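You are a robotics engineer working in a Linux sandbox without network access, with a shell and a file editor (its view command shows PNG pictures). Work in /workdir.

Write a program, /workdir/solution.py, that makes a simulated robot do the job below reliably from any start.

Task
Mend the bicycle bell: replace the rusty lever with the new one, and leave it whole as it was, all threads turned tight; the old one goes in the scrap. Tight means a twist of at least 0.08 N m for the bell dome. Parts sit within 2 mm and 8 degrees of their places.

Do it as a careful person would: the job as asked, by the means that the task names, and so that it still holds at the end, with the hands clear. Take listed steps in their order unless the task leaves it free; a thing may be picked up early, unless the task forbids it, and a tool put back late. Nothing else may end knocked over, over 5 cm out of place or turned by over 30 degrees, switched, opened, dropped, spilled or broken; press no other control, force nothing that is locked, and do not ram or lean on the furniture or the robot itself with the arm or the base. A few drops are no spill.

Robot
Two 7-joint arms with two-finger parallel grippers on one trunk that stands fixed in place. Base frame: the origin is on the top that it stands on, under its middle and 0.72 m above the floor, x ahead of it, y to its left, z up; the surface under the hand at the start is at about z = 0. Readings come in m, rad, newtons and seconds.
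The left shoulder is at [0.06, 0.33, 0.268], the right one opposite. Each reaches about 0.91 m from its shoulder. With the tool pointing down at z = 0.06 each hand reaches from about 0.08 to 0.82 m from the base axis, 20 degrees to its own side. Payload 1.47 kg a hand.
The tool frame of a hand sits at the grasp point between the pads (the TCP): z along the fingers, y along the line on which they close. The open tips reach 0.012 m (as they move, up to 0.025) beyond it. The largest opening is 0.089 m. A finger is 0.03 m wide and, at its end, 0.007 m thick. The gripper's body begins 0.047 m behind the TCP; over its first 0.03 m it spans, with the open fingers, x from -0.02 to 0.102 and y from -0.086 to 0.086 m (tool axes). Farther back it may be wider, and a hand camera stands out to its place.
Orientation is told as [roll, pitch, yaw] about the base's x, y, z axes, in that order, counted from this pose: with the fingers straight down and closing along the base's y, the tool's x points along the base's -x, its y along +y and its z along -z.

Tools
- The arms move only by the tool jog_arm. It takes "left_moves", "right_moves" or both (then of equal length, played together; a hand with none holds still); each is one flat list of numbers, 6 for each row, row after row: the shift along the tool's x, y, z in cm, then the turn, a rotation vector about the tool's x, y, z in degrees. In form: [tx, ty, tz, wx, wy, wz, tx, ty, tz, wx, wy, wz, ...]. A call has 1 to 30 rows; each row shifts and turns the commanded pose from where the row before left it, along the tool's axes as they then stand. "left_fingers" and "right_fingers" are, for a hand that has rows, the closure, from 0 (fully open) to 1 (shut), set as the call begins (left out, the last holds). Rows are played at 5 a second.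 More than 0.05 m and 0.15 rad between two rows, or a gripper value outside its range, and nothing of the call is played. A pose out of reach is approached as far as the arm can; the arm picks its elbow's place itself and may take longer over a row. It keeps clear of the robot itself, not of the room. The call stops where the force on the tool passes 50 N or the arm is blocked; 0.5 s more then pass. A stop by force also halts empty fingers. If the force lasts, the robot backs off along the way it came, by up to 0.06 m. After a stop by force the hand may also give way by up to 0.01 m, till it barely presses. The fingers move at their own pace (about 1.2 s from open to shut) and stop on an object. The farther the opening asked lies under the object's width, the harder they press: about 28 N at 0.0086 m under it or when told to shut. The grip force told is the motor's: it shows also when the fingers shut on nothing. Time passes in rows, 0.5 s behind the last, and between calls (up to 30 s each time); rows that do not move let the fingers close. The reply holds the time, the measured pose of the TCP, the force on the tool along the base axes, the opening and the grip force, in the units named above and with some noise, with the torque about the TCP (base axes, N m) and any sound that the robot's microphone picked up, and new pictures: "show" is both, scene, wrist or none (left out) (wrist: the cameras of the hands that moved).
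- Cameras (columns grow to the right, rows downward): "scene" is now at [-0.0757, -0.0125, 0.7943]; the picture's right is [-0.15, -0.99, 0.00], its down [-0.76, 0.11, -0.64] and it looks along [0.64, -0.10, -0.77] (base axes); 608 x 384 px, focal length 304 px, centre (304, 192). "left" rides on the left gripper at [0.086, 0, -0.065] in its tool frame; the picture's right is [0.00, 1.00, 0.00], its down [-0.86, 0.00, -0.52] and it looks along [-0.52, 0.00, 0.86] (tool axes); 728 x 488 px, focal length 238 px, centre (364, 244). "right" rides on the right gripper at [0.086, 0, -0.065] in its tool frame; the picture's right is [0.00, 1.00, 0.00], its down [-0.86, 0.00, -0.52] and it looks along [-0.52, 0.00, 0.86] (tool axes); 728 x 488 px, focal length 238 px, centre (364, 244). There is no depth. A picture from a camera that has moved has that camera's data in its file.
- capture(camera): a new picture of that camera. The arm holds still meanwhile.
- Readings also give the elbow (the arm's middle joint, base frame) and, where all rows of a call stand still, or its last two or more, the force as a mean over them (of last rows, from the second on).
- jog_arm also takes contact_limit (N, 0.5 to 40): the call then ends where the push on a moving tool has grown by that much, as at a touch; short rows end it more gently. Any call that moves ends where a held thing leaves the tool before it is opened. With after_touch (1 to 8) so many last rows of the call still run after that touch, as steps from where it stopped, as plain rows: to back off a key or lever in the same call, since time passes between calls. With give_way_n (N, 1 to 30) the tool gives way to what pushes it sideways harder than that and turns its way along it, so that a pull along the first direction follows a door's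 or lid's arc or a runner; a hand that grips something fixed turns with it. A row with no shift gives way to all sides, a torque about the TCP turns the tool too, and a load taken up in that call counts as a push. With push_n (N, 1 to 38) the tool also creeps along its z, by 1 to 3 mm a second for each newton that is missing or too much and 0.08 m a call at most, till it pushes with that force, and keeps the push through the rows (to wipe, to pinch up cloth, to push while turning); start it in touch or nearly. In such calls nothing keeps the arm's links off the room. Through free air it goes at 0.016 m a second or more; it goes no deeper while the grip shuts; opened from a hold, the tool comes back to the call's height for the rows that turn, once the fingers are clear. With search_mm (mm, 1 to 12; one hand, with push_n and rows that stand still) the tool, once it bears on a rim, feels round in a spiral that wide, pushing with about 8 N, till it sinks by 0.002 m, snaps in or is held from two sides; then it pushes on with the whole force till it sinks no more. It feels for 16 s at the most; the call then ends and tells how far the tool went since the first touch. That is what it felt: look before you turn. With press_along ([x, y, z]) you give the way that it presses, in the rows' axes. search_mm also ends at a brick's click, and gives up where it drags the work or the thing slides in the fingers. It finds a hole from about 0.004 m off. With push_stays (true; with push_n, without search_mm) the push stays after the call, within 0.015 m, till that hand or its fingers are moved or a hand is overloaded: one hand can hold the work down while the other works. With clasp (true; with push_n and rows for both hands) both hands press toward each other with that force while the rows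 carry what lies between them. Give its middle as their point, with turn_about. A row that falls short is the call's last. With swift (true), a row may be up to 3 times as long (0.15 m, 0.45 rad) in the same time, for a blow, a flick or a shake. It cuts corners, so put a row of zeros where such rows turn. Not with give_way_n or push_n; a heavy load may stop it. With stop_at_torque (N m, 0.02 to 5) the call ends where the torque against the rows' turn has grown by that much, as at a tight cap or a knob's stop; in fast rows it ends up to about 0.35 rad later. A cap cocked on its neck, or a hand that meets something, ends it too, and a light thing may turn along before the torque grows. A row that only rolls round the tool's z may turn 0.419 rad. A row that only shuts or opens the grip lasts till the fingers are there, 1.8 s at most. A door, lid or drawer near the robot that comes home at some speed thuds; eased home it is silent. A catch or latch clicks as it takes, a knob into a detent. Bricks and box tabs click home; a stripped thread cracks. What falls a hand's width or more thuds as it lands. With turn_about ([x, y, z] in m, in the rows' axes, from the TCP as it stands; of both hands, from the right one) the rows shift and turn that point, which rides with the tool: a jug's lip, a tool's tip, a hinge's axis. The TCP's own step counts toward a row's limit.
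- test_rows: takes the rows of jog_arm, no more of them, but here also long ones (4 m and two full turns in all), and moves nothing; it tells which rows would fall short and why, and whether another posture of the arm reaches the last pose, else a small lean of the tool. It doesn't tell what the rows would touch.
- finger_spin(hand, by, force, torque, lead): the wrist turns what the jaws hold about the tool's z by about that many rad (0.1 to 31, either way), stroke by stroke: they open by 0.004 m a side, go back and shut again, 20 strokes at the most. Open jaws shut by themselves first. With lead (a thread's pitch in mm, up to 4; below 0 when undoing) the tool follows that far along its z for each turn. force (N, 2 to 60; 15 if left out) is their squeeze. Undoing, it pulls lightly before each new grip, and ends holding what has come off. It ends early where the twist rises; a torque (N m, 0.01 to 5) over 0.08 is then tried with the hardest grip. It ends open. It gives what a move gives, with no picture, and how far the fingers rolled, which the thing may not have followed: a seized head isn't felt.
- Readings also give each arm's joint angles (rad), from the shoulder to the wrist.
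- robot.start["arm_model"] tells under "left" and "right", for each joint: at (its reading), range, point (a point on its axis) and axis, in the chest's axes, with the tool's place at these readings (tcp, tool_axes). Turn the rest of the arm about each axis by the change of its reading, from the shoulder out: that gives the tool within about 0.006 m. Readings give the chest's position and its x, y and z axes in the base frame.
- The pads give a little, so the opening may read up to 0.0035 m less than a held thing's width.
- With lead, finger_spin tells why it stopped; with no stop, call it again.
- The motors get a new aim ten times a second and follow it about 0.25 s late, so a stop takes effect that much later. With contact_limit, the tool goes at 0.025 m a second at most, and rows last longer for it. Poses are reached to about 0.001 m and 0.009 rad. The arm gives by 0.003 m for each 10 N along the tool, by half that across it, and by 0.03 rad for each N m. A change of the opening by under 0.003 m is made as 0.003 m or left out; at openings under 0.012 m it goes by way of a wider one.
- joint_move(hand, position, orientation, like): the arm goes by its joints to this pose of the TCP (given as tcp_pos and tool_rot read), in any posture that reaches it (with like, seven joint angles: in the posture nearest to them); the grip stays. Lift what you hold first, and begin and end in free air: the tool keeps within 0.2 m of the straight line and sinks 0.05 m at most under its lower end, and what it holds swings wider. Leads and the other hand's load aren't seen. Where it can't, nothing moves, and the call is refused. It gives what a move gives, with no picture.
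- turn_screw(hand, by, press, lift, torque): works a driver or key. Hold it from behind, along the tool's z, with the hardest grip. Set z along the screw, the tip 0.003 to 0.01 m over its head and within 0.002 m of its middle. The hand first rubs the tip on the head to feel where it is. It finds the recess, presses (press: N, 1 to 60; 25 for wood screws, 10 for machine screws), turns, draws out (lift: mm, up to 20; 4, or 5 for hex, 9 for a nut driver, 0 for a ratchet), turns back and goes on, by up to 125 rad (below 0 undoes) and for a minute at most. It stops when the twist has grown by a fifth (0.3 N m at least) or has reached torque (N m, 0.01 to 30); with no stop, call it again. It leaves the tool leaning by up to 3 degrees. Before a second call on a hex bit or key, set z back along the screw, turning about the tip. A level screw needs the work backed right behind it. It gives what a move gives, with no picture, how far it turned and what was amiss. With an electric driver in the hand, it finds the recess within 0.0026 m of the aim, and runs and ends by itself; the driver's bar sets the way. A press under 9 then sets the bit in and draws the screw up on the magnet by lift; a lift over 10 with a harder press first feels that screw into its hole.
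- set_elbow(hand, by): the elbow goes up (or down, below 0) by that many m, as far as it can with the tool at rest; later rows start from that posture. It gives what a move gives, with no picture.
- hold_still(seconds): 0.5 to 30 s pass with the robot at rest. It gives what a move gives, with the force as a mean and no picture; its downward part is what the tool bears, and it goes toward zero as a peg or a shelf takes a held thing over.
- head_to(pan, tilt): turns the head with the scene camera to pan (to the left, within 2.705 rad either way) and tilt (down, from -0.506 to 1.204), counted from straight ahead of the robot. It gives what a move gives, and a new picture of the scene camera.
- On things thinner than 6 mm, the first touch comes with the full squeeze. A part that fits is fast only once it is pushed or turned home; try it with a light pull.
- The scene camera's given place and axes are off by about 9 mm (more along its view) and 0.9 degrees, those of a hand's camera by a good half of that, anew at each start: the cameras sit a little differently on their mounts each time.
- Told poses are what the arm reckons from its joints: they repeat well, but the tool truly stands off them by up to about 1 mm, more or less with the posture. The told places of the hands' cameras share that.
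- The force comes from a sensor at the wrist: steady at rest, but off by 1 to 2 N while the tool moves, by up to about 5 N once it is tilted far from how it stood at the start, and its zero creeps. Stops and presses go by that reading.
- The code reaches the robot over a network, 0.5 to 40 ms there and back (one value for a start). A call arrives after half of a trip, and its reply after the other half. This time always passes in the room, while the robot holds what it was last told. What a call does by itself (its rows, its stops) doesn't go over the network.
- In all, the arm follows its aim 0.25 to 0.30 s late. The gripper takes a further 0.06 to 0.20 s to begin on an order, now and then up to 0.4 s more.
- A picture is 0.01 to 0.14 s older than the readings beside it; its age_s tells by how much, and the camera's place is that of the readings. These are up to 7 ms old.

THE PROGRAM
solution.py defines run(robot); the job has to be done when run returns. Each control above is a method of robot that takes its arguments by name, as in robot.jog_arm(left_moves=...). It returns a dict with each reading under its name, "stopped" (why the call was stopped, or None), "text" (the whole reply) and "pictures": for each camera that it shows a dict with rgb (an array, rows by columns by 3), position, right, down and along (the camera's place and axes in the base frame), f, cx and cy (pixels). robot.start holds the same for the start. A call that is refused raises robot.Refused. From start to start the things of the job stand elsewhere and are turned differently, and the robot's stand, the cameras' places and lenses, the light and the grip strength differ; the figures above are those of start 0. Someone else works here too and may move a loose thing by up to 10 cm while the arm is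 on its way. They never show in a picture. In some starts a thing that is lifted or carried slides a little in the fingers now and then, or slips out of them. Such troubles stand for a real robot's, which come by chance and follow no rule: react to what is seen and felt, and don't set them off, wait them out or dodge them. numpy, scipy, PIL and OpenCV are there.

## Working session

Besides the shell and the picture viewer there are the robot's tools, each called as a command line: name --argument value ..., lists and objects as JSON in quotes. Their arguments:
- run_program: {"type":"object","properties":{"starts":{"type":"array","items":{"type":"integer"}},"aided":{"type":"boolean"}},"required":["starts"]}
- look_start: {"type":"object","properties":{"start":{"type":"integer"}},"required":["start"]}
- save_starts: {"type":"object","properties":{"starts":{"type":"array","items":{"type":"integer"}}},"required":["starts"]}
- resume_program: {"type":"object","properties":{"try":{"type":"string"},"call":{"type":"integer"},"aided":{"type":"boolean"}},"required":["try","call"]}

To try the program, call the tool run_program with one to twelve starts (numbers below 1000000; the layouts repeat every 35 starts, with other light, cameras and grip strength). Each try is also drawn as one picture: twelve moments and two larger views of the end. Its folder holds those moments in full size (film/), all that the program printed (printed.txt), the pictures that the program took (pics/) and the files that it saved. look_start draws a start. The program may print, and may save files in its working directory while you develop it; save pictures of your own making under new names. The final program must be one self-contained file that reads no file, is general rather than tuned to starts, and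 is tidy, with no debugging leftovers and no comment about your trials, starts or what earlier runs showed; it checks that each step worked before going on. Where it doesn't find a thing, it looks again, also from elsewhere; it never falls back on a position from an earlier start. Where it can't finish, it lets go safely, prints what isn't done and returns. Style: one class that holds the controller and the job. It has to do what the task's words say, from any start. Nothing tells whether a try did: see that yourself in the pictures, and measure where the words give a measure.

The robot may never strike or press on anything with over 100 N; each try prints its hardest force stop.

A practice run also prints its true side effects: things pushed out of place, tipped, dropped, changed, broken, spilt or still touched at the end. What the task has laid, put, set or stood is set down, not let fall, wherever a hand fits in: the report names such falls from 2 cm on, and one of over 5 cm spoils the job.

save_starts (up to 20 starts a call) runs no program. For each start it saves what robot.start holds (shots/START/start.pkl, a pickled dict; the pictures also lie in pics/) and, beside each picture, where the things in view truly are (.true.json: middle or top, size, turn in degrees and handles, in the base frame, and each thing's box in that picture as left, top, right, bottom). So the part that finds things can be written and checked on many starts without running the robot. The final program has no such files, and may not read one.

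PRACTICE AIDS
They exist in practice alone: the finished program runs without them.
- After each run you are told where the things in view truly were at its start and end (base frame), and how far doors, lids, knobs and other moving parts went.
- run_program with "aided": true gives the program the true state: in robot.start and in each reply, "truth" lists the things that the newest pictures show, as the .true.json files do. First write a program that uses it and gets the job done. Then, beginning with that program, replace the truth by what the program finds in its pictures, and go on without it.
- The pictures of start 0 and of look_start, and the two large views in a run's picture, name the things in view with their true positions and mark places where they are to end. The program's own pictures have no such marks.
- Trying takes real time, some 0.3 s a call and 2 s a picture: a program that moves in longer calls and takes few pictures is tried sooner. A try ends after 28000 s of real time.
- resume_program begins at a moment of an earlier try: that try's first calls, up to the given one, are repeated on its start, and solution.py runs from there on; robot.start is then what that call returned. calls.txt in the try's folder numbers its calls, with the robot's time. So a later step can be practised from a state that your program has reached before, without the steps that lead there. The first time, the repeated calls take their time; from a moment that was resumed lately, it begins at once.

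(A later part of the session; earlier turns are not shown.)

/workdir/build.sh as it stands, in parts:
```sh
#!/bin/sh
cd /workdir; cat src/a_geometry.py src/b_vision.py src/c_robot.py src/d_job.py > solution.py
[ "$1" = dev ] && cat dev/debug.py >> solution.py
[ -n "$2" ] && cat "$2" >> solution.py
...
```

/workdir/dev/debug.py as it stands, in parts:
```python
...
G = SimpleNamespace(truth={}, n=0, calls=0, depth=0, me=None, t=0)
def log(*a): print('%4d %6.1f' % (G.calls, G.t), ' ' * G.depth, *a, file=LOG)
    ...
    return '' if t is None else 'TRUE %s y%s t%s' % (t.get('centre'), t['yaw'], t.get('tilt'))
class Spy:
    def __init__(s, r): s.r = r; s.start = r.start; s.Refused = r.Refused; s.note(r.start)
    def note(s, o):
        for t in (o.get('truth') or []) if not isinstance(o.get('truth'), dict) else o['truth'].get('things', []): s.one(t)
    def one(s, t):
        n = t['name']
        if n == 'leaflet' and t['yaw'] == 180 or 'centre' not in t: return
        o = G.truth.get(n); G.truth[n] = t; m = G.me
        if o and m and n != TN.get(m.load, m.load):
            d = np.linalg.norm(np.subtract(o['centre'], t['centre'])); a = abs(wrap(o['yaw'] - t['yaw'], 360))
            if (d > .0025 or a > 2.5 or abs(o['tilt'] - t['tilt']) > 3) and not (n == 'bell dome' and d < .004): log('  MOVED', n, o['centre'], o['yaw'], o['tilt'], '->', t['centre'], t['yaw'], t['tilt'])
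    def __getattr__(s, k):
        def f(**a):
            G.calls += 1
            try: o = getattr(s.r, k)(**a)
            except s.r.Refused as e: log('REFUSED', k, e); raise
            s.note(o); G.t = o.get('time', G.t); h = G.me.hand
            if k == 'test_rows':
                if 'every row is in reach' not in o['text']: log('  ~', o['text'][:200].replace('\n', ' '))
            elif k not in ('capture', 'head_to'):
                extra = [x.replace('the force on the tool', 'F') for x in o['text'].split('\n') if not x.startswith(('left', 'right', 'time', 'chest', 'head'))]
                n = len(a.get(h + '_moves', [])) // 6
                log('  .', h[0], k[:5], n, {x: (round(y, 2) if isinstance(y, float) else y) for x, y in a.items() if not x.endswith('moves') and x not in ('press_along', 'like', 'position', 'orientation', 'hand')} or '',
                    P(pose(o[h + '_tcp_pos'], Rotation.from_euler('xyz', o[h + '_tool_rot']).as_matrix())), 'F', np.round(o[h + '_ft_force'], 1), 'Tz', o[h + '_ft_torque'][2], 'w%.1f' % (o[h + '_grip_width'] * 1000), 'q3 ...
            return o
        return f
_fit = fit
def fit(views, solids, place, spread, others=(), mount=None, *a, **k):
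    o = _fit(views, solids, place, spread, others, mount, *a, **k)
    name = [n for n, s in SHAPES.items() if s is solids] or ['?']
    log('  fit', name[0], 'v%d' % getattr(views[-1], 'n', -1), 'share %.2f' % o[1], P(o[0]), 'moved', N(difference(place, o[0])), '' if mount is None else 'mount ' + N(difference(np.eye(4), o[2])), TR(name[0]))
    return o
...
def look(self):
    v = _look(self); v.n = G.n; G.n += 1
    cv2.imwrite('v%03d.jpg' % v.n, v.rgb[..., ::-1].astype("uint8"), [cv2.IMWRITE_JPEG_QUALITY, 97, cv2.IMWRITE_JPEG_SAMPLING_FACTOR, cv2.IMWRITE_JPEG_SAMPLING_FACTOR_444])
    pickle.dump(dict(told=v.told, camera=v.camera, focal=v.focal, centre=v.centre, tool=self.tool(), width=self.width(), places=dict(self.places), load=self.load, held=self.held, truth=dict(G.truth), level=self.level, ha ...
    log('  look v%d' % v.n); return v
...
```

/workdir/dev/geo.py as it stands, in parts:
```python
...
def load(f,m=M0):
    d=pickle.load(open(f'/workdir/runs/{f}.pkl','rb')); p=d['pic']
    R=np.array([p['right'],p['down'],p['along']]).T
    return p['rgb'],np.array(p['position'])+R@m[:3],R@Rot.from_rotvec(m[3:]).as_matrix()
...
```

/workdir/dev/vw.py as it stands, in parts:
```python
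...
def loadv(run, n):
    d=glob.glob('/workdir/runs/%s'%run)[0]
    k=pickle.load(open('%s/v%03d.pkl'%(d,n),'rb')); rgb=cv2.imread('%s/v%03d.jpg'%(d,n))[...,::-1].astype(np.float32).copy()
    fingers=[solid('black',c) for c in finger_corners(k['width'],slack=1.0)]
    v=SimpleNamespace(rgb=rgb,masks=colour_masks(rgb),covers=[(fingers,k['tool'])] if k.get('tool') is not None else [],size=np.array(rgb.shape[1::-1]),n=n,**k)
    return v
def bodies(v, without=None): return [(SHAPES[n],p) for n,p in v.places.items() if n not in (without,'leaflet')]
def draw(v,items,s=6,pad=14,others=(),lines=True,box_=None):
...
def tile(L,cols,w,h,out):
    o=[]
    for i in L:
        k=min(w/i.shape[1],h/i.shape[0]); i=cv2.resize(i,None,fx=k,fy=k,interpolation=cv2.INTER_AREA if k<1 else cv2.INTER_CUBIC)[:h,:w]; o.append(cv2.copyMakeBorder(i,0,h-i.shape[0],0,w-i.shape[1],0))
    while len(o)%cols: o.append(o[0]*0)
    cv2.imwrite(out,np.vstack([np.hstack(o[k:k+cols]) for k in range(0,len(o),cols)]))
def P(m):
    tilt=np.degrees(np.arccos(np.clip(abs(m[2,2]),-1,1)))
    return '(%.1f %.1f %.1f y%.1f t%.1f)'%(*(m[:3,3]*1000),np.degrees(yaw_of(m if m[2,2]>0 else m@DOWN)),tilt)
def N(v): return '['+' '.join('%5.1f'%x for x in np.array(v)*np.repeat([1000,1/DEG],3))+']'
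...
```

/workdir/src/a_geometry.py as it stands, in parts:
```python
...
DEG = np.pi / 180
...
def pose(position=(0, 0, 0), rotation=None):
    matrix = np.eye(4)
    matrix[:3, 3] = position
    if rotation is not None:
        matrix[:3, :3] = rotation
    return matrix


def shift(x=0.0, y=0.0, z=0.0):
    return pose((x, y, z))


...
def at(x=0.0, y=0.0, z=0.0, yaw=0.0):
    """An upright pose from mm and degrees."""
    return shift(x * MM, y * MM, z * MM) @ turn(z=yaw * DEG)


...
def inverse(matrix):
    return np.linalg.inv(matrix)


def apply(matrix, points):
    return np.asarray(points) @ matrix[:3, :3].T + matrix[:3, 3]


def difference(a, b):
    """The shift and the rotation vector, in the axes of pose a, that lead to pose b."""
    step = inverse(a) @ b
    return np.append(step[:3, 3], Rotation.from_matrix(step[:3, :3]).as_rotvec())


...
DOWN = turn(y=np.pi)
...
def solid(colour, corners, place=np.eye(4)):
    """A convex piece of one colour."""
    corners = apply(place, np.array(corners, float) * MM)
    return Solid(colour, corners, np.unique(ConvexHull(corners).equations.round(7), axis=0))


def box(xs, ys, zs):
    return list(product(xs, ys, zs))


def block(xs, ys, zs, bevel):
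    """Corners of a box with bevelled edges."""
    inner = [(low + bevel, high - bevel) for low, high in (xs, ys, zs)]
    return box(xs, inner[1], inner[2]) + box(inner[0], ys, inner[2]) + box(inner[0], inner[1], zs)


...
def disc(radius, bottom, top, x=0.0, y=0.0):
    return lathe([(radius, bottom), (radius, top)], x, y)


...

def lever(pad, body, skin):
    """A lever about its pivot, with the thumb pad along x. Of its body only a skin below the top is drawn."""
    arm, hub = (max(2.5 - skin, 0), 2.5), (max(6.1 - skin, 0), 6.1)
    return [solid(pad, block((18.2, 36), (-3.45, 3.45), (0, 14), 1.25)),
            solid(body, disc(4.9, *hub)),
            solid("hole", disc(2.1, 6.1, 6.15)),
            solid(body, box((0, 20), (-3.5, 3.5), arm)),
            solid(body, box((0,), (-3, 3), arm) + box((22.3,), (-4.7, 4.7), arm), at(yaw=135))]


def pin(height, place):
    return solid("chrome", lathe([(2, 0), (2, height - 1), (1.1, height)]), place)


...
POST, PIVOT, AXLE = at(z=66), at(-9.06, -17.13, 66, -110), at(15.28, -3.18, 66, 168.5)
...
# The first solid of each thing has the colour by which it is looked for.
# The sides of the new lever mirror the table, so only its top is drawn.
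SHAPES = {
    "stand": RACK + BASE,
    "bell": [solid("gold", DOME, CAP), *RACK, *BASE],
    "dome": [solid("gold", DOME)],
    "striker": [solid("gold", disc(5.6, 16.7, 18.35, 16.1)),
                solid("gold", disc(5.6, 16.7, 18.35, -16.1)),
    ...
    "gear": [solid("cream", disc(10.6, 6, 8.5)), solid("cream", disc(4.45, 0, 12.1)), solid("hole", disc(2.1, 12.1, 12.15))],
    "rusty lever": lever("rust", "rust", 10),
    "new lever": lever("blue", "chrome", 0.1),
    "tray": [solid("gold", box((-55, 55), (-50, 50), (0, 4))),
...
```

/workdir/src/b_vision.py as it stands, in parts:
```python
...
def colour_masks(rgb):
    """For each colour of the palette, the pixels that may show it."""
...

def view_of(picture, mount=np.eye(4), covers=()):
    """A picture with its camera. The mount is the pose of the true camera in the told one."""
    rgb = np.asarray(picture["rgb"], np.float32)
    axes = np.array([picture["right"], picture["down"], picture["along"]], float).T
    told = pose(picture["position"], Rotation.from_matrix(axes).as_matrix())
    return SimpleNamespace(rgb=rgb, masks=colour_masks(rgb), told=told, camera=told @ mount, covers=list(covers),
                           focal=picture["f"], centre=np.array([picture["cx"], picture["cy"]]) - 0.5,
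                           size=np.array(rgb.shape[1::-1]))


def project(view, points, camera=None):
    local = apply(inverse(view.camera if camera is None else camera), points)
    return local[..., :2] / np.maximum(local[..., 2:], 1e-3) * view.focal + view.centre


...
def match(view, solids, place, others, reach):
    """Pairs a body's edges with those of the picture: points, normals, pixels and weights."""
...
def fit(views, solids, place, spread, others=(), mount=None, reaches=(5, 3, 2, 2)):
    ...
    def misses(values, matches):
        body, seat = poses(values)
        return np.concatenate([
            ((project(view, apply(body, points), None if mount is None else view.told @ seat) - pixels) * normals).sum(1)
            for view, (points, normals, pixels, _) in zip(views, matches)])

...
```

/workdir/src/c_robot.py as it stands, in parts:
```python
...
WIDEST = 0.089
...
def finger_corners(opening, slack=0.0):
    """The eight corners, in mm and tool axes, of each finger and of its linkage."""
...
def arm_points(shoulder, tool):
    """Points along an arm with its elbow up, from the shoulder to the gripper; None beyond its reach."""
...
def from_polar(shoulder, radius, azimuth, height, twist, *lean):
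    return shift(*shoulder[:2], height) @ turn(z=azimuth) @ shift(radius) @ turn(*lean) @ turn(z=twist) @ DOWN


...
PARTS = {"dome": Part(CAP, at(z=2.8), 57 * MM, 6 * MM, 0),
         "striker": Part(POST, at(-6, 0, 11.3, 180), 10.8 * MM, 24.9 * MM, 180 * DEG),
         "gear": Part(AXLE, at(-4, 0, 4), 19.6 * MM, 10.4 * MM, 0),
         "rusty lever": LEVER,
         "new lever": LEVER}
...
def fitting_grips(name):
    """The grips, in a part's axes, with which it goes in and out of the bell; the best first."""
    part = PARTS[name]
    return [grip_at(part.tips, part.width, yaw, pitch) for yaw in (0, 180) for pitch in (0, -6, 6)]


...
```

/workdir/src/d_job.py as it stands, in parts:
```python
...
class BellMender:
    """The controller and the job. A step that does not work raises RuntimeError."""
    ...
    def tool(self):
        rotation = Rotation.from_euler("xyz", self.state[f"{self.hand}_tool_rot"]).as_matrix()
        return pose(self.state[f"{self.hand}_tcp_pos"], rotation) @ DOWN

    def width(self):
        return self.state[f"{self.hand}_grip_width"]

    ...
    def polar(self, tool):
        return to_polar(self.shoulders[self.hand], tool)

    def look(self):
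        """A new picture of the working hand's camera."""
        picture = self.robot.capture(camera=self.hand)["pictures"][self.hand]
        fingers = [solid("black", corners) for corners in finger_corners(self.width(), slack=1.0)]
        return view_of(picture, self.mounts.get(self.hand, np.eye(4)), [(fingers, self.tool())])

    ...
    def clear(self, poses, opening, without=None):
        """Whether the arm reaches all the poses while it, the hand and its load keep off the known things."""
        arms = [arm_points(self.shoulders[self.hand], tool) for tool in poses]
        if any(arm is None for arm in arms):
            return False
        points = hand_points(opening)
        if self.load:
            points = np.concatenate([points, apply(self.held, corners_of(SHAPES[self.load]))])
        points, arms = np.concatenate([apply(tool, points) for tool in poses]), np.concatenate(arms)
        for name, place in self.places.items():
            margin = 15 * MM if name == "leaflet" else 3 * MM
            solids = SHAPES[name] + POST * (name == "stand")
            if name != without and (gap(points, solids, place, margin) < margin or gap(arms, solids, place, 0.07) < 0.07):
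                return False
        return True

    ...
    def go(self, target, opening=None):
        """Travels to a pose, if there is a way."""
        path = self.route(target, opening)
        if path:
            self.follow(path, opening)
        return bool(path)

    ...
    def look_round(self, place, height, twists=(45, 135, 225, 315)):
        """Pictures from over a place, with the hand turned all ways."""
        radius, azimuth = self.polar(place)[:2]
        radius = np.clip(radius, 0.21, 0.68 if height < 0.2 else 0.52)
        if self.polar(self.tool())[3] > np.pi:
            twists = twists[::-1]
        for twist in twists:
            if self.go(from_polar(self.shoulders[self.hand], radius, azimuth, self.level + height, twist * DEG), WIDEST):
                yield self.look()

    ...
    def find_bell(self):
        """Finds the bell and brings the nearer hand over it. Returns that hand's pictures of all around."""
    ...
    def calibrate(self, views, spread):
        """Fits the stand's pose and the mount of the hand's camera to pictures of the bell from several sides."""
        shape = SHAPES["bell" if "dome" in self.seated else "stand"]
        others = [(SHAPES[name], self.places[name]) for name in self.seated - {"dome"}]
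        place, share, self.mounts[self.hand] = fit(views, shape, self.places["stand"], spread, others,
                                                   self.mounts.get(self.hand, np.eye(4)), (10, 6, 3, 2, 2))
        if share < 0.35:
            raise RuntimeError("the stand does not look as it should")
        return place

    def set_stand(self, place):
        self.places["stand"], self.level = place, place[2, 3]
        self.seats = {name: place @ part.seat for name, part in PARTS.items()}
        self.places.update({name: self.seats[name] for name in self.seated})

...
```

View /workdir/view/a.png

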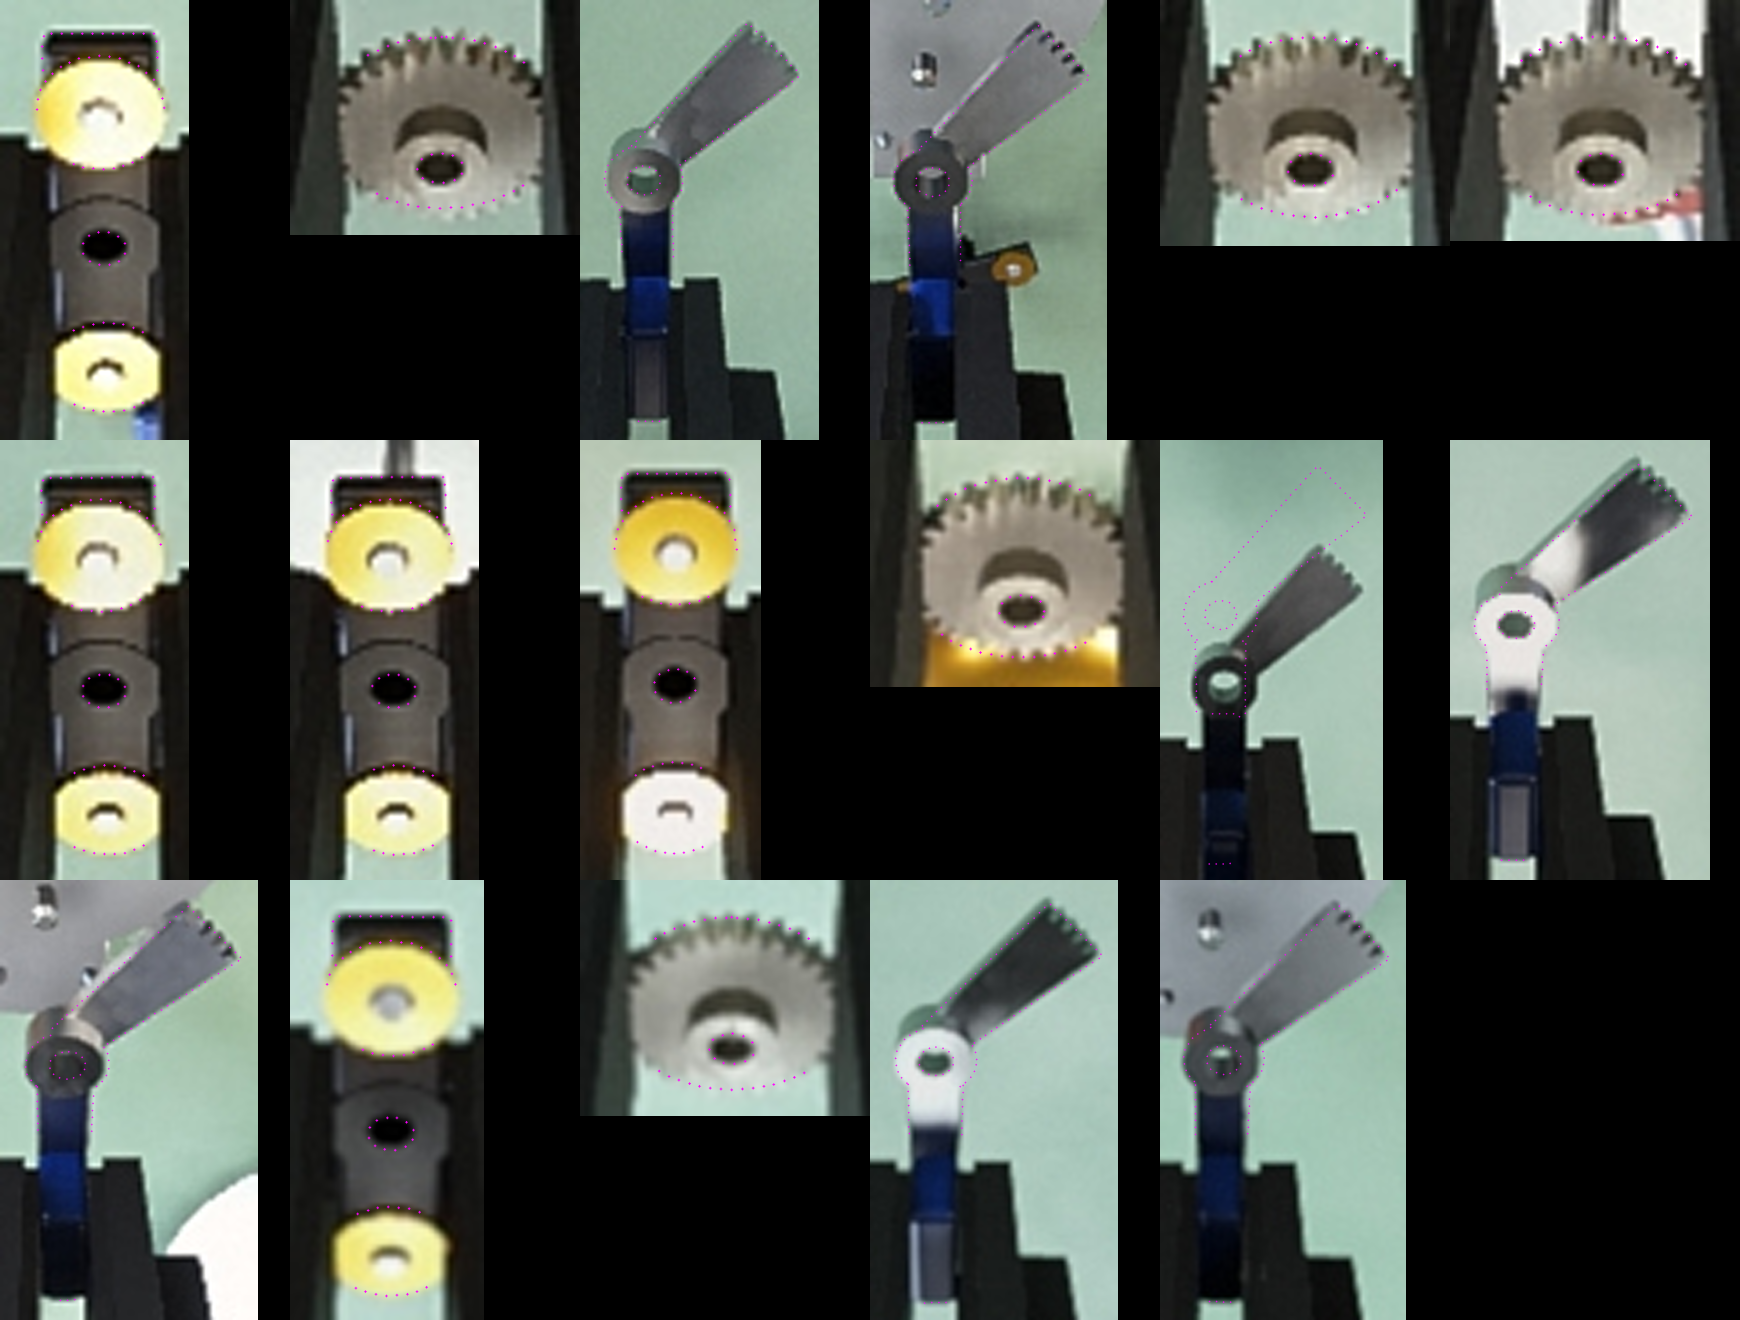

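```bash
cd /workdir && cat > /tmp/a.py <<'EOF'
exec(open('/workdir/dev/vw.py').read())
L=[]
for run,ns in (('015_start0',(16,17)),('018_start1',(18,19)),('018_start2',(16,17))):
  b=None
  for n in ns:
        v=loadv(run,n)
        g=[g for g in fitting_grips(v.load)]; g=min(g,key=lambda g:np.abs(difference(inverse(g.tool),v.held)[3:5]).sum()+abs(difference(inverse(g.tool),v.held)[5]))
        T=v.tool@inverse(g.tool)
        F,sh_,_=fit([v],SHAPES[v.load],T,(3,0.5,0.3,0.5,1,2),bodies(v),reaches=(8,4,2,2))
        if b is None: c=project(v,F[:3,3]).astype(int); b=(c[0]-18,c[1]-42,c[0]+46,c[1]+26)
        L+=[draw(v,[(SHAPES[v.load],F)],s=8,box_=b,others=bodies(v))]
tile(L,4,480,510,'/workdir/view/a.png')
EOF
python3 /tmp/a.py
```

```text
(no output)
```

View /workdir/view/a.png

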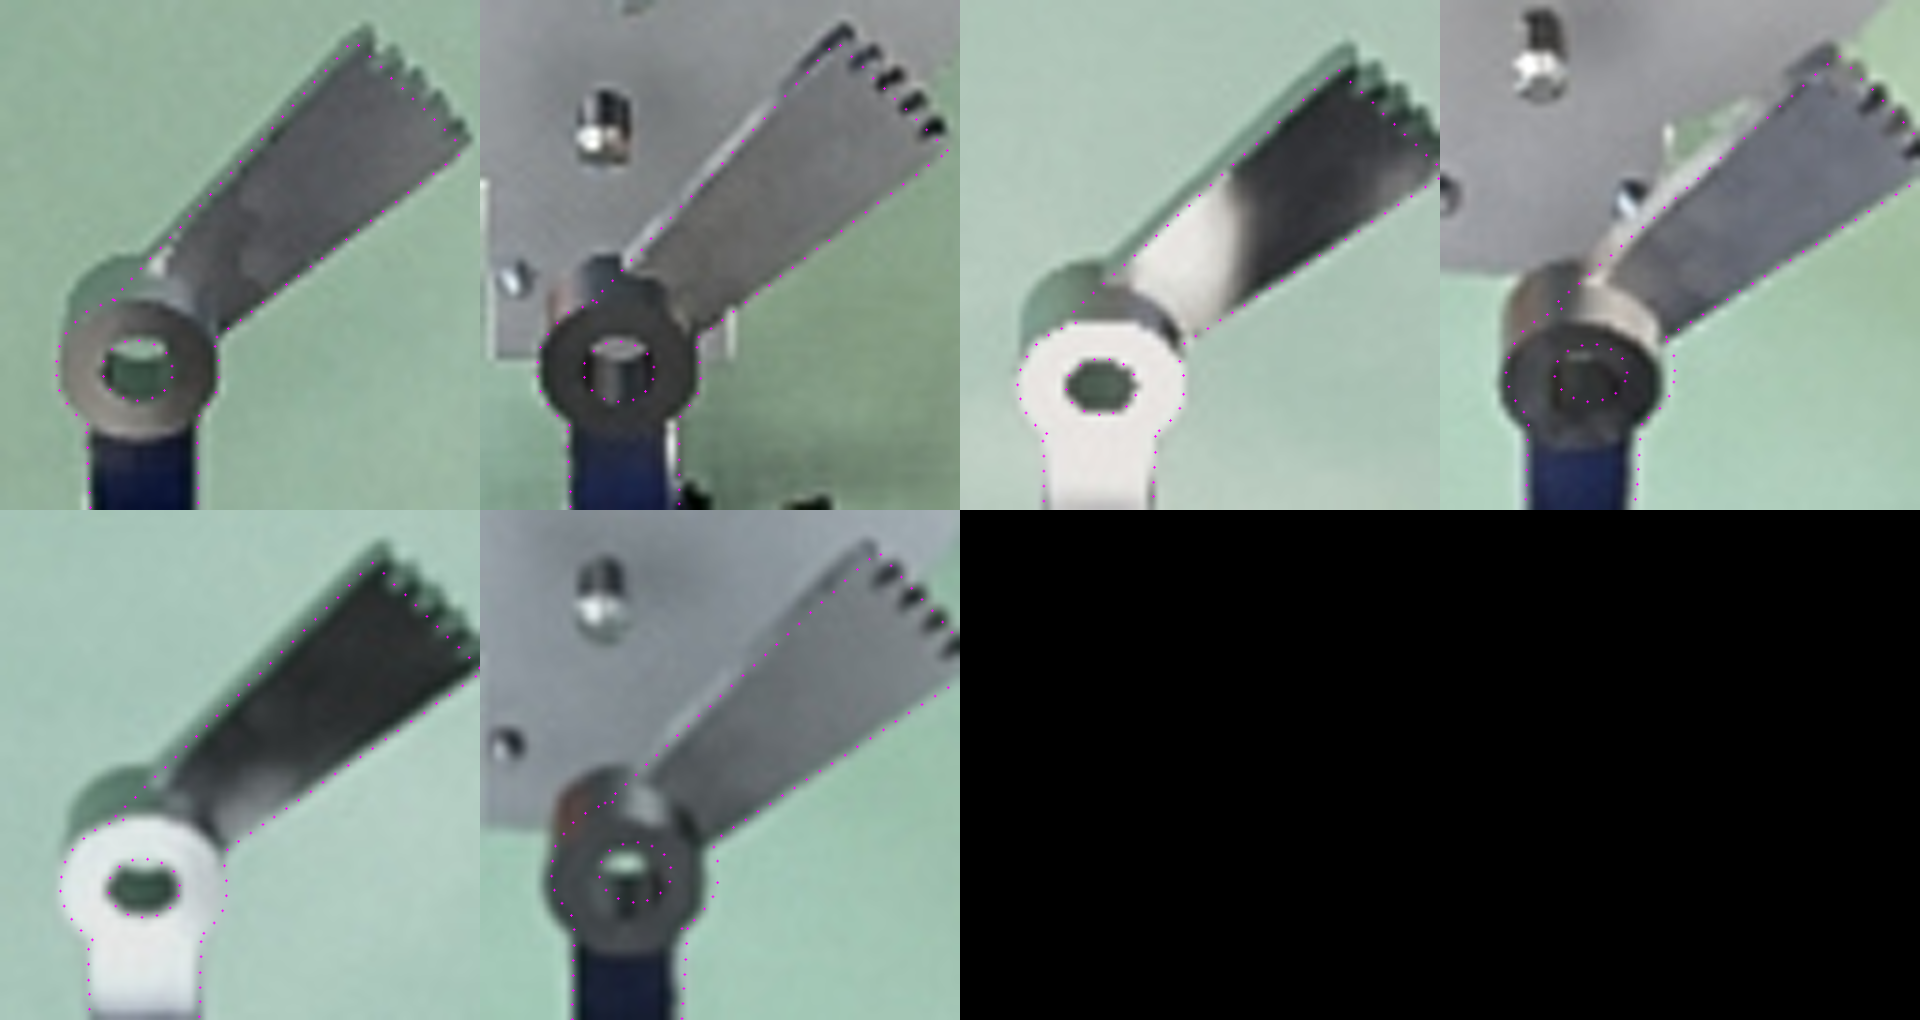

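```bash
cd /workdir && python3 - <<'EOF'
p='src/a_geometry.py'; s=open(p).read()
i=s.index('def lever(pad'); j=s.index('def pin(')
s=s[:i]+'''def lever(pad, top, sides):
    """A lever about its pivot, with the thumb pad along x. Its top may look unlike its sides."""
    pieces = [solid(pad, block((18.2, 36), (-3.45, 3.45), (0, 14), 1.25))]
    for colour, arm, hub in ((sides, (0, 2.45), (0, 6.05)), (top, (2.45, 2.5), (6.05, 6.1))):
        pieces += [solid(colour, disc(4.95, *hub)), solid(colour, box((0, 20), (-3.5, 3.5), arm)),
                   solid(colour, box((0,), (-3, 3), arm) + box((22.3,), (-4.7, 4.7), arm), at(yaw=135))]
    return pieces + [solid("steel", disc(2.1, 6.1, 6.15))]


'''+s[j:]
s=s.replace('lever("rust", "rust", 10)','lever("rust", "rust", "rust")').replace('lever("blue", "chrome", 0.1)','lever("blue", "chrome", "steel")').replace("# The sides of the new lever mirror the table, so only its top is drawn.\n","")
open(p,'w').write(s)
EOF
cat > /tmp/a.py <<'EOF'
exec(open('/workdir/dev/vw.py').read())
L=[]
for run,ns in (('015_start0',(16,17)),('018_start1',(18,19)),('018_start2',(16,17))):
  b=None
  for n in ns:
        v=loadv(run,n)
        g=[g for g in fitting_grips(v.load)]; g=min(g,key=lambda g:np.abs(difference(inverse(g.tool),v.held)[3:5]).sum()+abs(difference(inverse(g.tool),v.held)[5]))
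        T=v.tool@inverse(g.tool)
        for dx in(-3,0,3):
            F,sh_,_=fit([v],SHAPES[v.load],T@at(dx),(3,0.5,0.3,0.5,1,2),bodies(v),reaches=(8,4,2,2)); print('%.2f'%sh_,N(difference(T,F)),end=' | ')
        print()
        if b is None: c=project(v,F[:3,3]).astype(int); b=(c[0]-18,c[1]-42,c[0]+46,c[1]+26)
        im=draw(v,[(SHAPES[v.load],F)],s=8,box_=b,others=bodies(v))
        _,_,pix,w=match(v,SHAPES[v.load],F,bodies(v),2)
        for (x,y),ww in zip((pix-b[:2]+.5)*8-.5,w):
            if ww>.15: cv2.circle(im,(int(x),int(y)),2,(0,255,255),-1)
        L+=[im]
tile(L,4,480,510,'/workdir/view/a.png')
EOF
python3 /tmp/a.py
```

```text
0.77 [  0.1  -0.0  -0.1   0.1  -0.1  -0.2] | 0.77 [  0.1  -0.0  -0.1   0.1  -0.1  -0.2] | 0.78 [  0.1  -0.0  -0.1   0.1  -0.1  -0.1] | 
0.77 [ -1.3   0.5  -0.0  -0.1   0.3  -0.5] | 0.78 [ -1.1   0.4  -0.1  -0.1   0.5  -0.2] | 0.76 [ -1.0   0.4  -0.1  -0.1   0.6   0.0] | 
0.84 [  0.7  -0.4   0.0  -0.1  -0.5   1.0] | 0.84 [  0.7  -0.4   0.0  -0.1  -0.5   1.0] | 0.84 [  0.7  -0.4  -0.0  -0.1  -0.5   1.0] | 
0.72 [ -1.1  -0.7   0.2  -0.1  -1.2  -0.7] | 0.84 [  0.2  -1.2  -0.0  -0.0  -0.2   1.5] | 0.85 [  0.2  -1.2  -0.1  -0.0  -0.2   1.5] | 
0.90 [ -0.4  -0.4  -0.1  -0.0  -0.1   0.8] | 0.90 [ -0.3  -0.4  -0.1  -0.0  -0.1   0.8] | 0.89 [ -0.3  -0.5  -0.2  -0.0  -0.1   0.9] | 
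0.64 [ -1.4  -0.5   0.2  -0.1  -0.8  -1.0] | 0.75 [ -0.6  -0.9  -0.0  -0.0  -0.1   0.4] | 0.80 [ -0.5  -1.0  -0.1  -0.0  -0.1   0.5] | 
```

View /workdir/view/a.png

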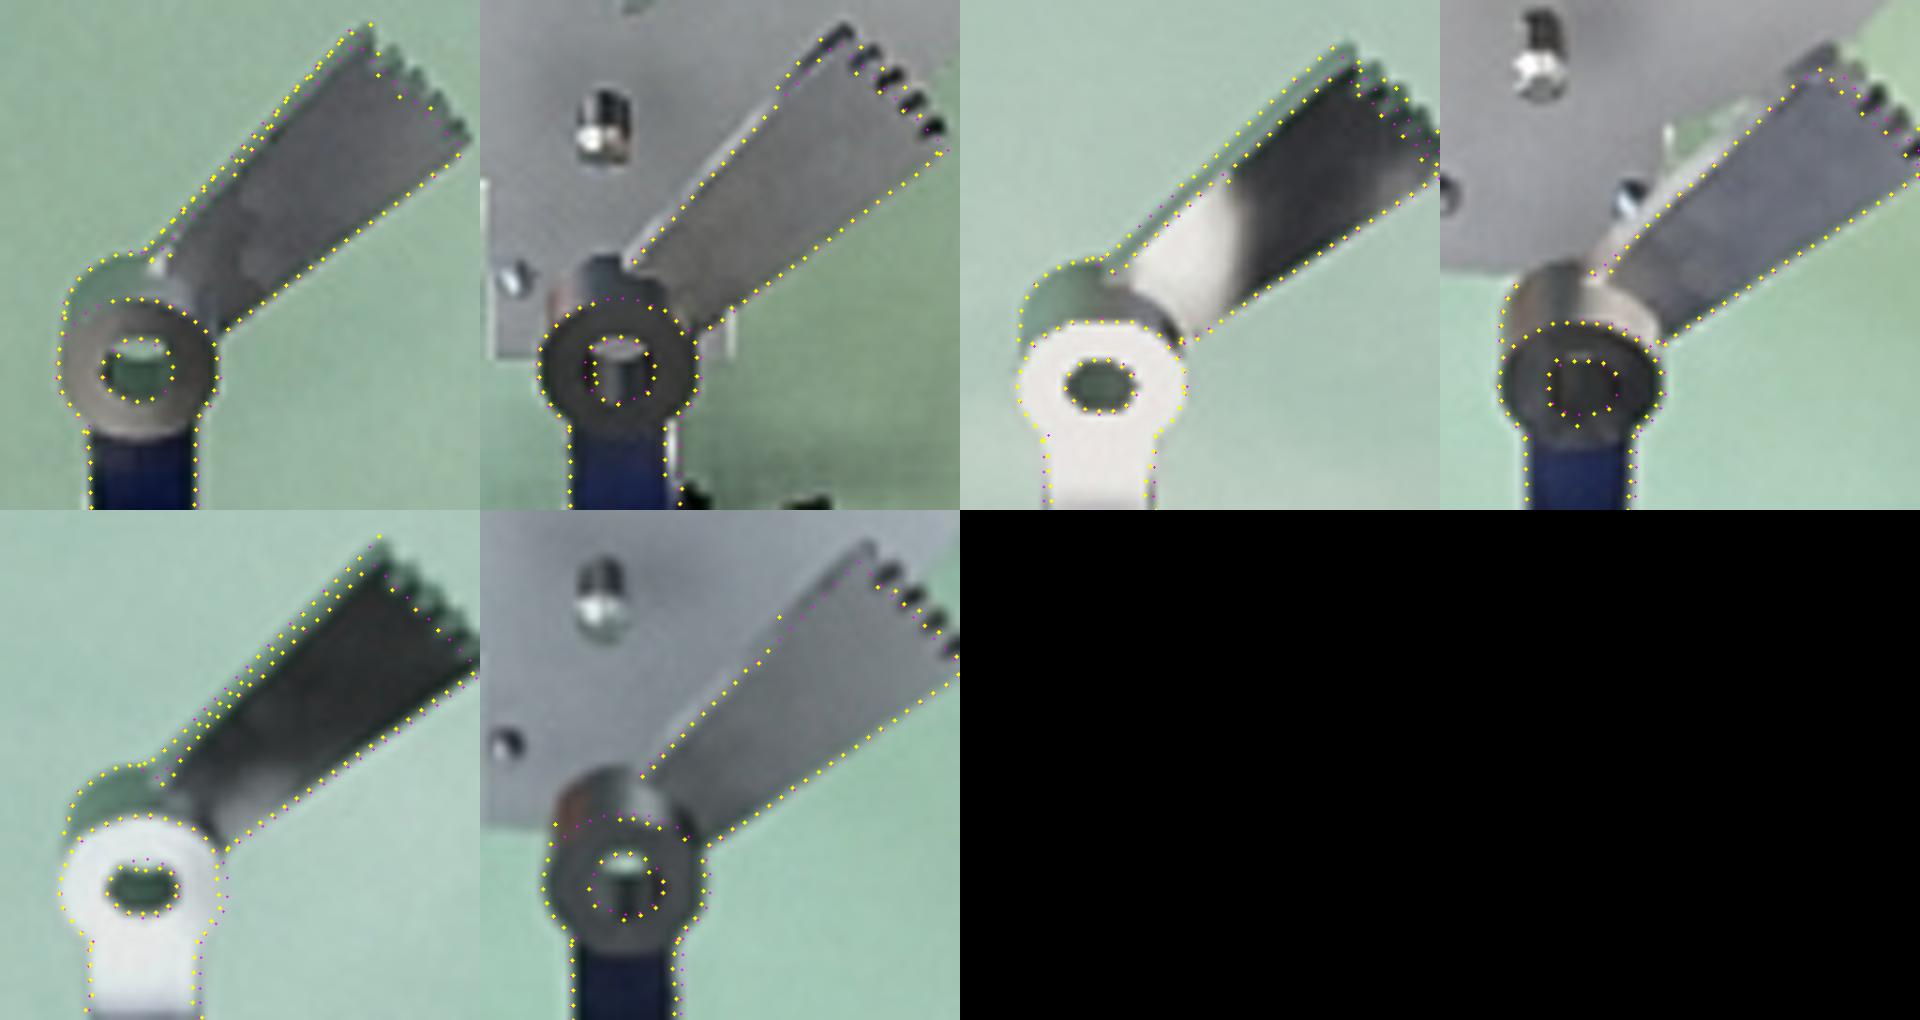

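```bash
cd /workdir && cat > /tmp/a.py <<'EOF'
exec(open('/workdir/dev/vw.py').read())
for run in ('015_start0','018_start1'):
  ref=None
  for n in range(0,29):
    try: v=loadv(run,n)
    except FileNotFoundError: break
    m=inverse(v.tool)@v.told
    if ref is None: ref=shift(.086,0,-.065)@pose(rotation=m[:3,:3])
    print(n,N(np.r_[m[:3,3]-ref[:3,3],difference(ref,m)[3:]]),end='   ' if n%2==0 else '\n')
  print()
import pickle
k=pickle.load(open('/workdir/runs/009_start0/e0.pkl','rb')); print(k.keys(), k['pic'].keys())
EOF
python3 /tmp/a.py; grep -n -A3 capture runs/018_start1/calls.txt | head -12 | cut -c1-250
```

```text
0 [  0.3  -0.7   0.7  -0.0  -0.0   0.0]   1 [  1.0  -0.4   0.5   0.1   0.0   0.1]
2 [  0.7   0.8   0.6  -0.0   0.0   0.0]   3 [ -0.3   0.4   0.2   0.1  -0.0   0.1]
4 [ -0.1   0.4   0.4  -0.0   0.0   0.1]   5 [  0.6   0.7   0.6   0.0  -0.0   0.0]
6 [  1.1  -0.2   0.4   0.0   0.0   0.1]   7 [  0.1  -0.5   0.5   0.1  -0.0   0.0]
8 [  0.5   0.7   0.5  -0.0   0.1   0.1]   9 [  1.0  -0.1   0.6   0.0   0.0   0.0]
10 [  0.9   0.2   0.6   0.1  -0.0   0.1]   11 [  0.8  -0.1   0.5   0.0   0.0   0.0]
12 [  0.7   0.6   0.4   0.1  -0.0   0.1]   13 [  0.5   0.4   0.6  -0.0  -0.0  -0.0]
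14 [  0.2   0.6   0.5   0.1   0.0   0.1]   15 [ -0.6   0.4   0.5   0.0  -0.0   0.1]
16 [ -0.3   0.1   0.1   0.1  -0.0   0.1]   17 [  0.6   0.4   0.5   0.0   0.0   0.1]
18 [  0.9  -0.2   0.3   0.1  -0.0   0.0]   19 [  1.0  -0.2   0.2   0.1  -0.0   0.0]
20 [  0.9   0.1   0.4   0.1  -0.0   0.1]   21 [  1.3   0.2   0.4   0.1   0.0   0.1]
22 [  1.0  -0.1   0.1   0.1   0.0   0.1]   23 [  1.0  -0.3   0.5   0.1  -0.0   0.0]
24 [  0.4   0.5   0.4   0.1   0.0   0.1]   25 [  1.1   0.0   0.3   0.1   0.0   0.0]
26 [  0.7   0.4   0.8   0.1   0.0   0.1]   27 [  0.6   0.4   0.7   0.1   0.1   0.1]
28 [  0.4   0.7   0.7   0.0   0.1   0.1]   
0 [  0.2   0.7   0.2   0.0   0.0   0.0]   1 [ -0.2  -0.3   0.3  -0.1   0.1  -0.0]
2 [  0.6  -0.2   0.1  -0.1  -0.1  -0.1]   3 [  0.6   0.5   0.3   0.1   0.0  -0.1]
4 [  1.0   0.5   0.2  -0.0  -0.0   0.0]   5 [  0.9  -0.6   0.5  -0.1   0.0  -0.2]
6 [ -0.4  -0.4   0.5  -0.1   0.1   0.0]   7 [ -0.0   0.7   0.5   0.0   0.1   0.0]
8 [  0.8  -0.4   0.4  -0.1  -0.1  -0.1]   9 [ -0.2   0.5   0.2  -0.0   0.0  -0.1]
10 [ -0.2   0.3   0.3  -0.0   0.1  -0.0]   11 [ -0.2   0.6   0.5  -0.0   0.1   0.0]
12 [ -0.4  -0.3   0.7  -0.1   0.1  -0.1]   13 [ -0.3   0.2   0.6  -0.0   0.1  -0.0]
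14 [ -0.5   0.2   0.6  -0.1   0.1  -0.0]   15 [ -0.4   0.2   0.5  -0.1   0.1  -0.1]
16 [ -0.2   0.3   0.2   0.0   0.1  -0.1]   17 [ -0.4   0.2   0.5  -0.0   0.1   0.0]
18 [ -0.5   0.2   0.3  -0.0   0.2   0.0]   19 [ -0.0  -0.6   0.5  -0.1   0.1  -0.0]

dict_keys(['pic', 'last', 'truth']) dict_keys(['position', 'right', 'down', 'along', 'f', 'cx', 'cy', 'age_s', 'rgb'])
7:7 9.6 s capture
8-8 9.7 s test_rows
9-9 13.3 s jog_arm
10:10 13.3 s capture
11-11 13.4 s test_rows
12-12 16.9 s jog_arm
13:13 17.0 s capture
14-14 17.0 s test_rows
15-15 20.6 s jog_arm
16:16 20.6 s capture
17-17 23.6 s test_rows
18-18 25.9 s jog_arm
```

```bash
cd /workdir && cat > /tmp/a.py <<'EOF'
exec(open('/workdir/dev/vw.py').read())
for run in ('015_start0','018_start1','018_start2'):
  V=[]
  for n in range(0,29):
    try: V.append(loadv(run,n))
    except FileNotFoundError: break
  A=np.concatenate([np.c_[v.tool[:3,:3],np.eye(3)] for v in V]); b=np.concatenate([v.told[:3,3]-v.tool[:3,3] for v in V])
  A=A[:,[0,1,2,3,4]]
  x=np.linalg.lstsq(A,b,rcond=None)[0]; print(run,np.round(x*1000,2),'rms',np.std(A@x-b)*1000)
  for v in V[::2]: print('  ',P(v.tool),np.round((v.told[:3,3]-apply(v.tool,x[:3]))*1000,2))
EOF
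python3 /tmp/a.py | head -60
```

```text
015_start0 [ 8.632e+01  4.000e-02 -6.456e+01  6.400e-01  4.000e-02] rms 0.1638734096203384
   (522.5 -93.7 329.9 y72.1 t0.1) [ 0.76 -0.2  -0.23]
   (522.9 -93.6 329.9 y-108.1 t0.3) [ 0.88  0.16 -0.2 ]
   (551.7 -69.5 144.6 y-17.4 t0.2) [0.54 0.16 0.02]
   (551.3 -69.6 144.9 y163.0 t0.2) [0.77 0.03 0.03]
   (610.0 -170.0 84.2 y-111.5 t0.2) [ 0.69 -0.11 -0.05]
   (514.6 -170.6 97.5 y179.9 t0.1) [ 0.58 -0.19 -0.15]
   (534.2 -115.8 155.5 y-111.3 t0.2) [0.68 0.1  0.02]
   (797.4 -86.3 96.4 y-113.2 t25.0) [ 0.47 -0.31  0.07]
   (413.8 -176.5 90.7 y0.6 t0.3) [0.62 0.03 0.39]
   (434.7 -21.2 89.9 y168.0 t0.4) [0.62 0.11 0.15]
   (571.8 -75.2 129.3 y168.1 t2.7) [ 0.56 -0.22 -0.03]
   (512.9 -170.2 97.4 y179.8 t0.1) [0.64 0.12 0.36]
   (533.2 -115.4 156.5 y-111.9 t0.2) [ 0.46 -0.15  0.09]
   (609.6 -170.3 86.4 y-111.8 t0.2) [ 0.48  0.16 -0.31]
   (550.2 -71.2 132.4 y-112.4 t0.6) [ 0.63 -0.14 -0.27]
018_start1 [ 86.32   0.1  -64.61  -0.25   0.64] rms 0.1381826750199931
   (283.3 -295.2 329.9 y53.8 t0.1) [-0.45  0.47  0.19]
   (283.6 -294.9 329.9 y-125.9 t0.2) [-0.08  0.39  0.25]
   (279.2 -299.5 144.6 y-37.1 t0.3) [-0.27  0.74  0.15]
   (278.8 -299.3 145.1 y143.4 t0.3) [-0.34  0.82 -0.06]
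   (379.9 -300.6 84.4 y-110.5 t0.4) [-0.34  0.64 -0.01]
   (369.5 -203.1 96.9 y91.2 t0.3) [-0.21  0.54  0.07]
   (235.5 -283.1 156.7 y160.0 t6.0) [-0.53  0.64 -0.2 ]
   (286.8 -533.1 99.1 y100.0 t0.1) [-0.24  0.75 -0.21]
   (288.3 -134.8 90.5 y94.9 t14.9) [-0.22  0.56  0.07]
   (288.1 -130.5 91.3 y95.5 t6.0) [-0.14  0.82  0.2 ]
018_start2 [ 8.630e+01 -5.000e-02 -6.513e+01 -3.800e-01 -2.800e-01] rms 0.14491957555153753
   (505.4 270.0 330.1 y37.7 t0.2) [-0.51 -0.51 -0.07]
   (505.6 270.4 329.9 y-142.7 t0.3) [-0.54 -0.37  0.19]
   (507.6 267.7 145.0 y-52.9 t0.4) [-0.53 -0.46 -0.01]
   (508.2 268.6 145.2 y126.9 t0.2) [-0.38 -0.15 -0.01]
   (499.5 390.3 83.7 y159.7 t0.1) [-0.8  -0.4   0.27]
   (396.2 185.9 96.5 y-133.7 t0.2) [-0.48 -0.37 -0.08]
   (529.1 224.4 155.1 y-65.3 t0.2) [-0.26 -0.33 -0.08]
   (659.1 459.2 94.9 y-176.3 t0.4) [-0.18 -0.42 -0.13]
   (514.7 90.7 90.0 y-159.7 t0.4) [-0.28 -0.15 -0.13]
```

```bash
cd /workdir
python3 - <<'EOF'
p='src/b_vision.py'; s=open(p).read()
i=s.index('def view_of('); j=s.index('def project(')
s=s[:i]+'''def camera_of(picture):
    axes = np.array([picture["right"], picture["down"], picture["along"]], float).T
    return pose(picture["position"], Rotation.from_matrix(axes).as_matrix())


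def view_of(picture, carrier=np.eye(4), mount=None, covers=()):
    """A picture with its camera, which sits on a carrier or else where it is told to be.

    covers are bodies in front of the lens whose edges are not to be trusted.
    """
    rgb = np.asarray(picture["rgb"], np.float32)
    return SimpleNamespace(rgb=rgb, masks=colour_masks(rgb), carrier=carrier, covers=list(covers),
                           camera=camera_of(picture) if mount is None else carrier @ mount, focal=picture["f"],
                           centre=np.array([picture["cx"], picture["cy"]]) - 0.5, size=np.array(rgb.shape[1::-1]))


'''+s[j:]
s=s.replace('view.told @','view.carrier @')
open(p,'w').write(s)
p='src/d_job.py'; s=open(p).read()
s=s.replace('''        picture = self.robot.capture(camera=self.hand)["pictures"][self.hand]
        fingers = [solid("black", corners) for corners in finger_corners(self.width(), slack=1.0)]
        return view_of(picture, self.mounts.get(self.hand, np.eye(4)), [(fingers, self.tool())])''','''        self.state = self.robot.capture(camera=self.hand)
        picture, tool = self.state["pictures"][self.hand], self.tool()
        fingers = [solid("black", corners) for corners in finger_corners(self.width(), slack=1.0)]
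        mount = self.mounts.setdefault(self.hand, inverse(tool) @ camera_of(picture))
        return view_of(picture, tool, mount, [(fingers, tool)])''')
s=s.replace("self.mounts.get(self.hand, np.eye(4)), (10, 6, 3, 2, 2))","self.mounts[self.hand], (10, 6, 3, 2, 2))")
s=s.replace('''        """Pictures from over a place, with the hand turned all ways."""
        radius, azimuth = self.polar(place)[:2]
        radius = np.clip(radius, 0.21, 0.68 if height < 0.2 else 0.52)
        if self.polar(self.tool())[3] > np.pi:
            twists = twists[::-1]
        for twist in twists:
            if self.go(from_polar(self.shoulders[self.hand], radius, azimuth, self.level + height, twist * DEG), WIDEST):
                yield self.look()''','''        """Pictures from over a place, with the hand turned all ways; from high up, also from both sides of it."""
        radius, azimuth = self.polar(place)[:2]
        radius = np.clip(radius, 0.21, 0.68 if height < 0.2 else 0.52)
        if self.polar(self.tool())[3] > np.pi:
            twists = twists[::-1]
        for twist in twists:
            aside = 0.06 / radius * np.sign(180 - twist) * (height > 0.2)
            target = from_polar(self.shoulders[self.hand], radius, azimuth + aside, self.level + height, twist * DEG)
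            if self.go(target, WIDEST):
                yield self.look()''')
s=s.replace('solids = SHAPES[name] + POST * (name == "stand")','solids = SHAPES[name] + GUARD * (name == "stand")')
open(p,'w').write(s)
p='src/a_geometry.py'; s=open(p).read()
s+='GUARD = [solid("steel", disc(10, 66, 91))]\n'
open(p,'w').write(s)
p='dev/debug.py'; s=open(p).read()
s=s.replace("dict(told=v.told,","dict(carrier=v.carrier, mount=self.mounts[self.hand], elbow=self.state[self.hand + '_elbow'],")
s=s.replace("'mount ' + N(difference(np.eye(4), o[2]))","'mount ' + N(difference(NOM, o[2]))")
s=s.replace("_fit = fit\n","_fit = fit\nNOM = pose((.086, 0, -.065), Rotation.from_matrix(np.array([[0, 1, 0], [-.857, 0, -.515], [-.515, 0, .857]]).T).as_matrix())\n")
s=s.replace("'q3 %.2f' % o[h + '_joint angles'][2]","'el %.0f' % ELB(o, h)")
s=s.replace("class Spy:","""def ELB(o, h):
    a = arm_points(G.me.shoulders[h], pose(o[h + '_tcp_pos'], Rotation.from_euler('xyz', o[h + '_tool_rot']).as_matrix()) @ DOWN)
    return -1 if a is None else 1000 * np.linalg.norm(a[7] - o[h + '_elbow'])
class Spy:""")
open(p,'w').write(s)
EOF
cat > dev/x_survey.py <<'EOF'
def mend(self):
    views = self.find_bell()
    self.seated = set(PARTS) - {"new lever"}
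    self.set_stand(self.places["stand"])
    self.set_stand(self.calibrate(views, (10, 10, 1, 0, 0, 6)))
    pickle.dump(dict(stand=self.places['stand'], mount=self.mounts[self.hand], truth=G.truth), open('cal.pkl', 'wb'))
    log('elbow', self.state[self.hand + '_elbow'], self.state[self.hand + '_joint angles'])
    self.state = self.robot.set_elbow(hand=self.hand, by=0.3)
    log('elbow', self.state[self.hand + '_elbow'], self.state[self.hand + '_joint angles'])
BellMender.mend = mend
EOF
./build.sh dev dev/x_survey.py
```

```text
1271 solution.py
```

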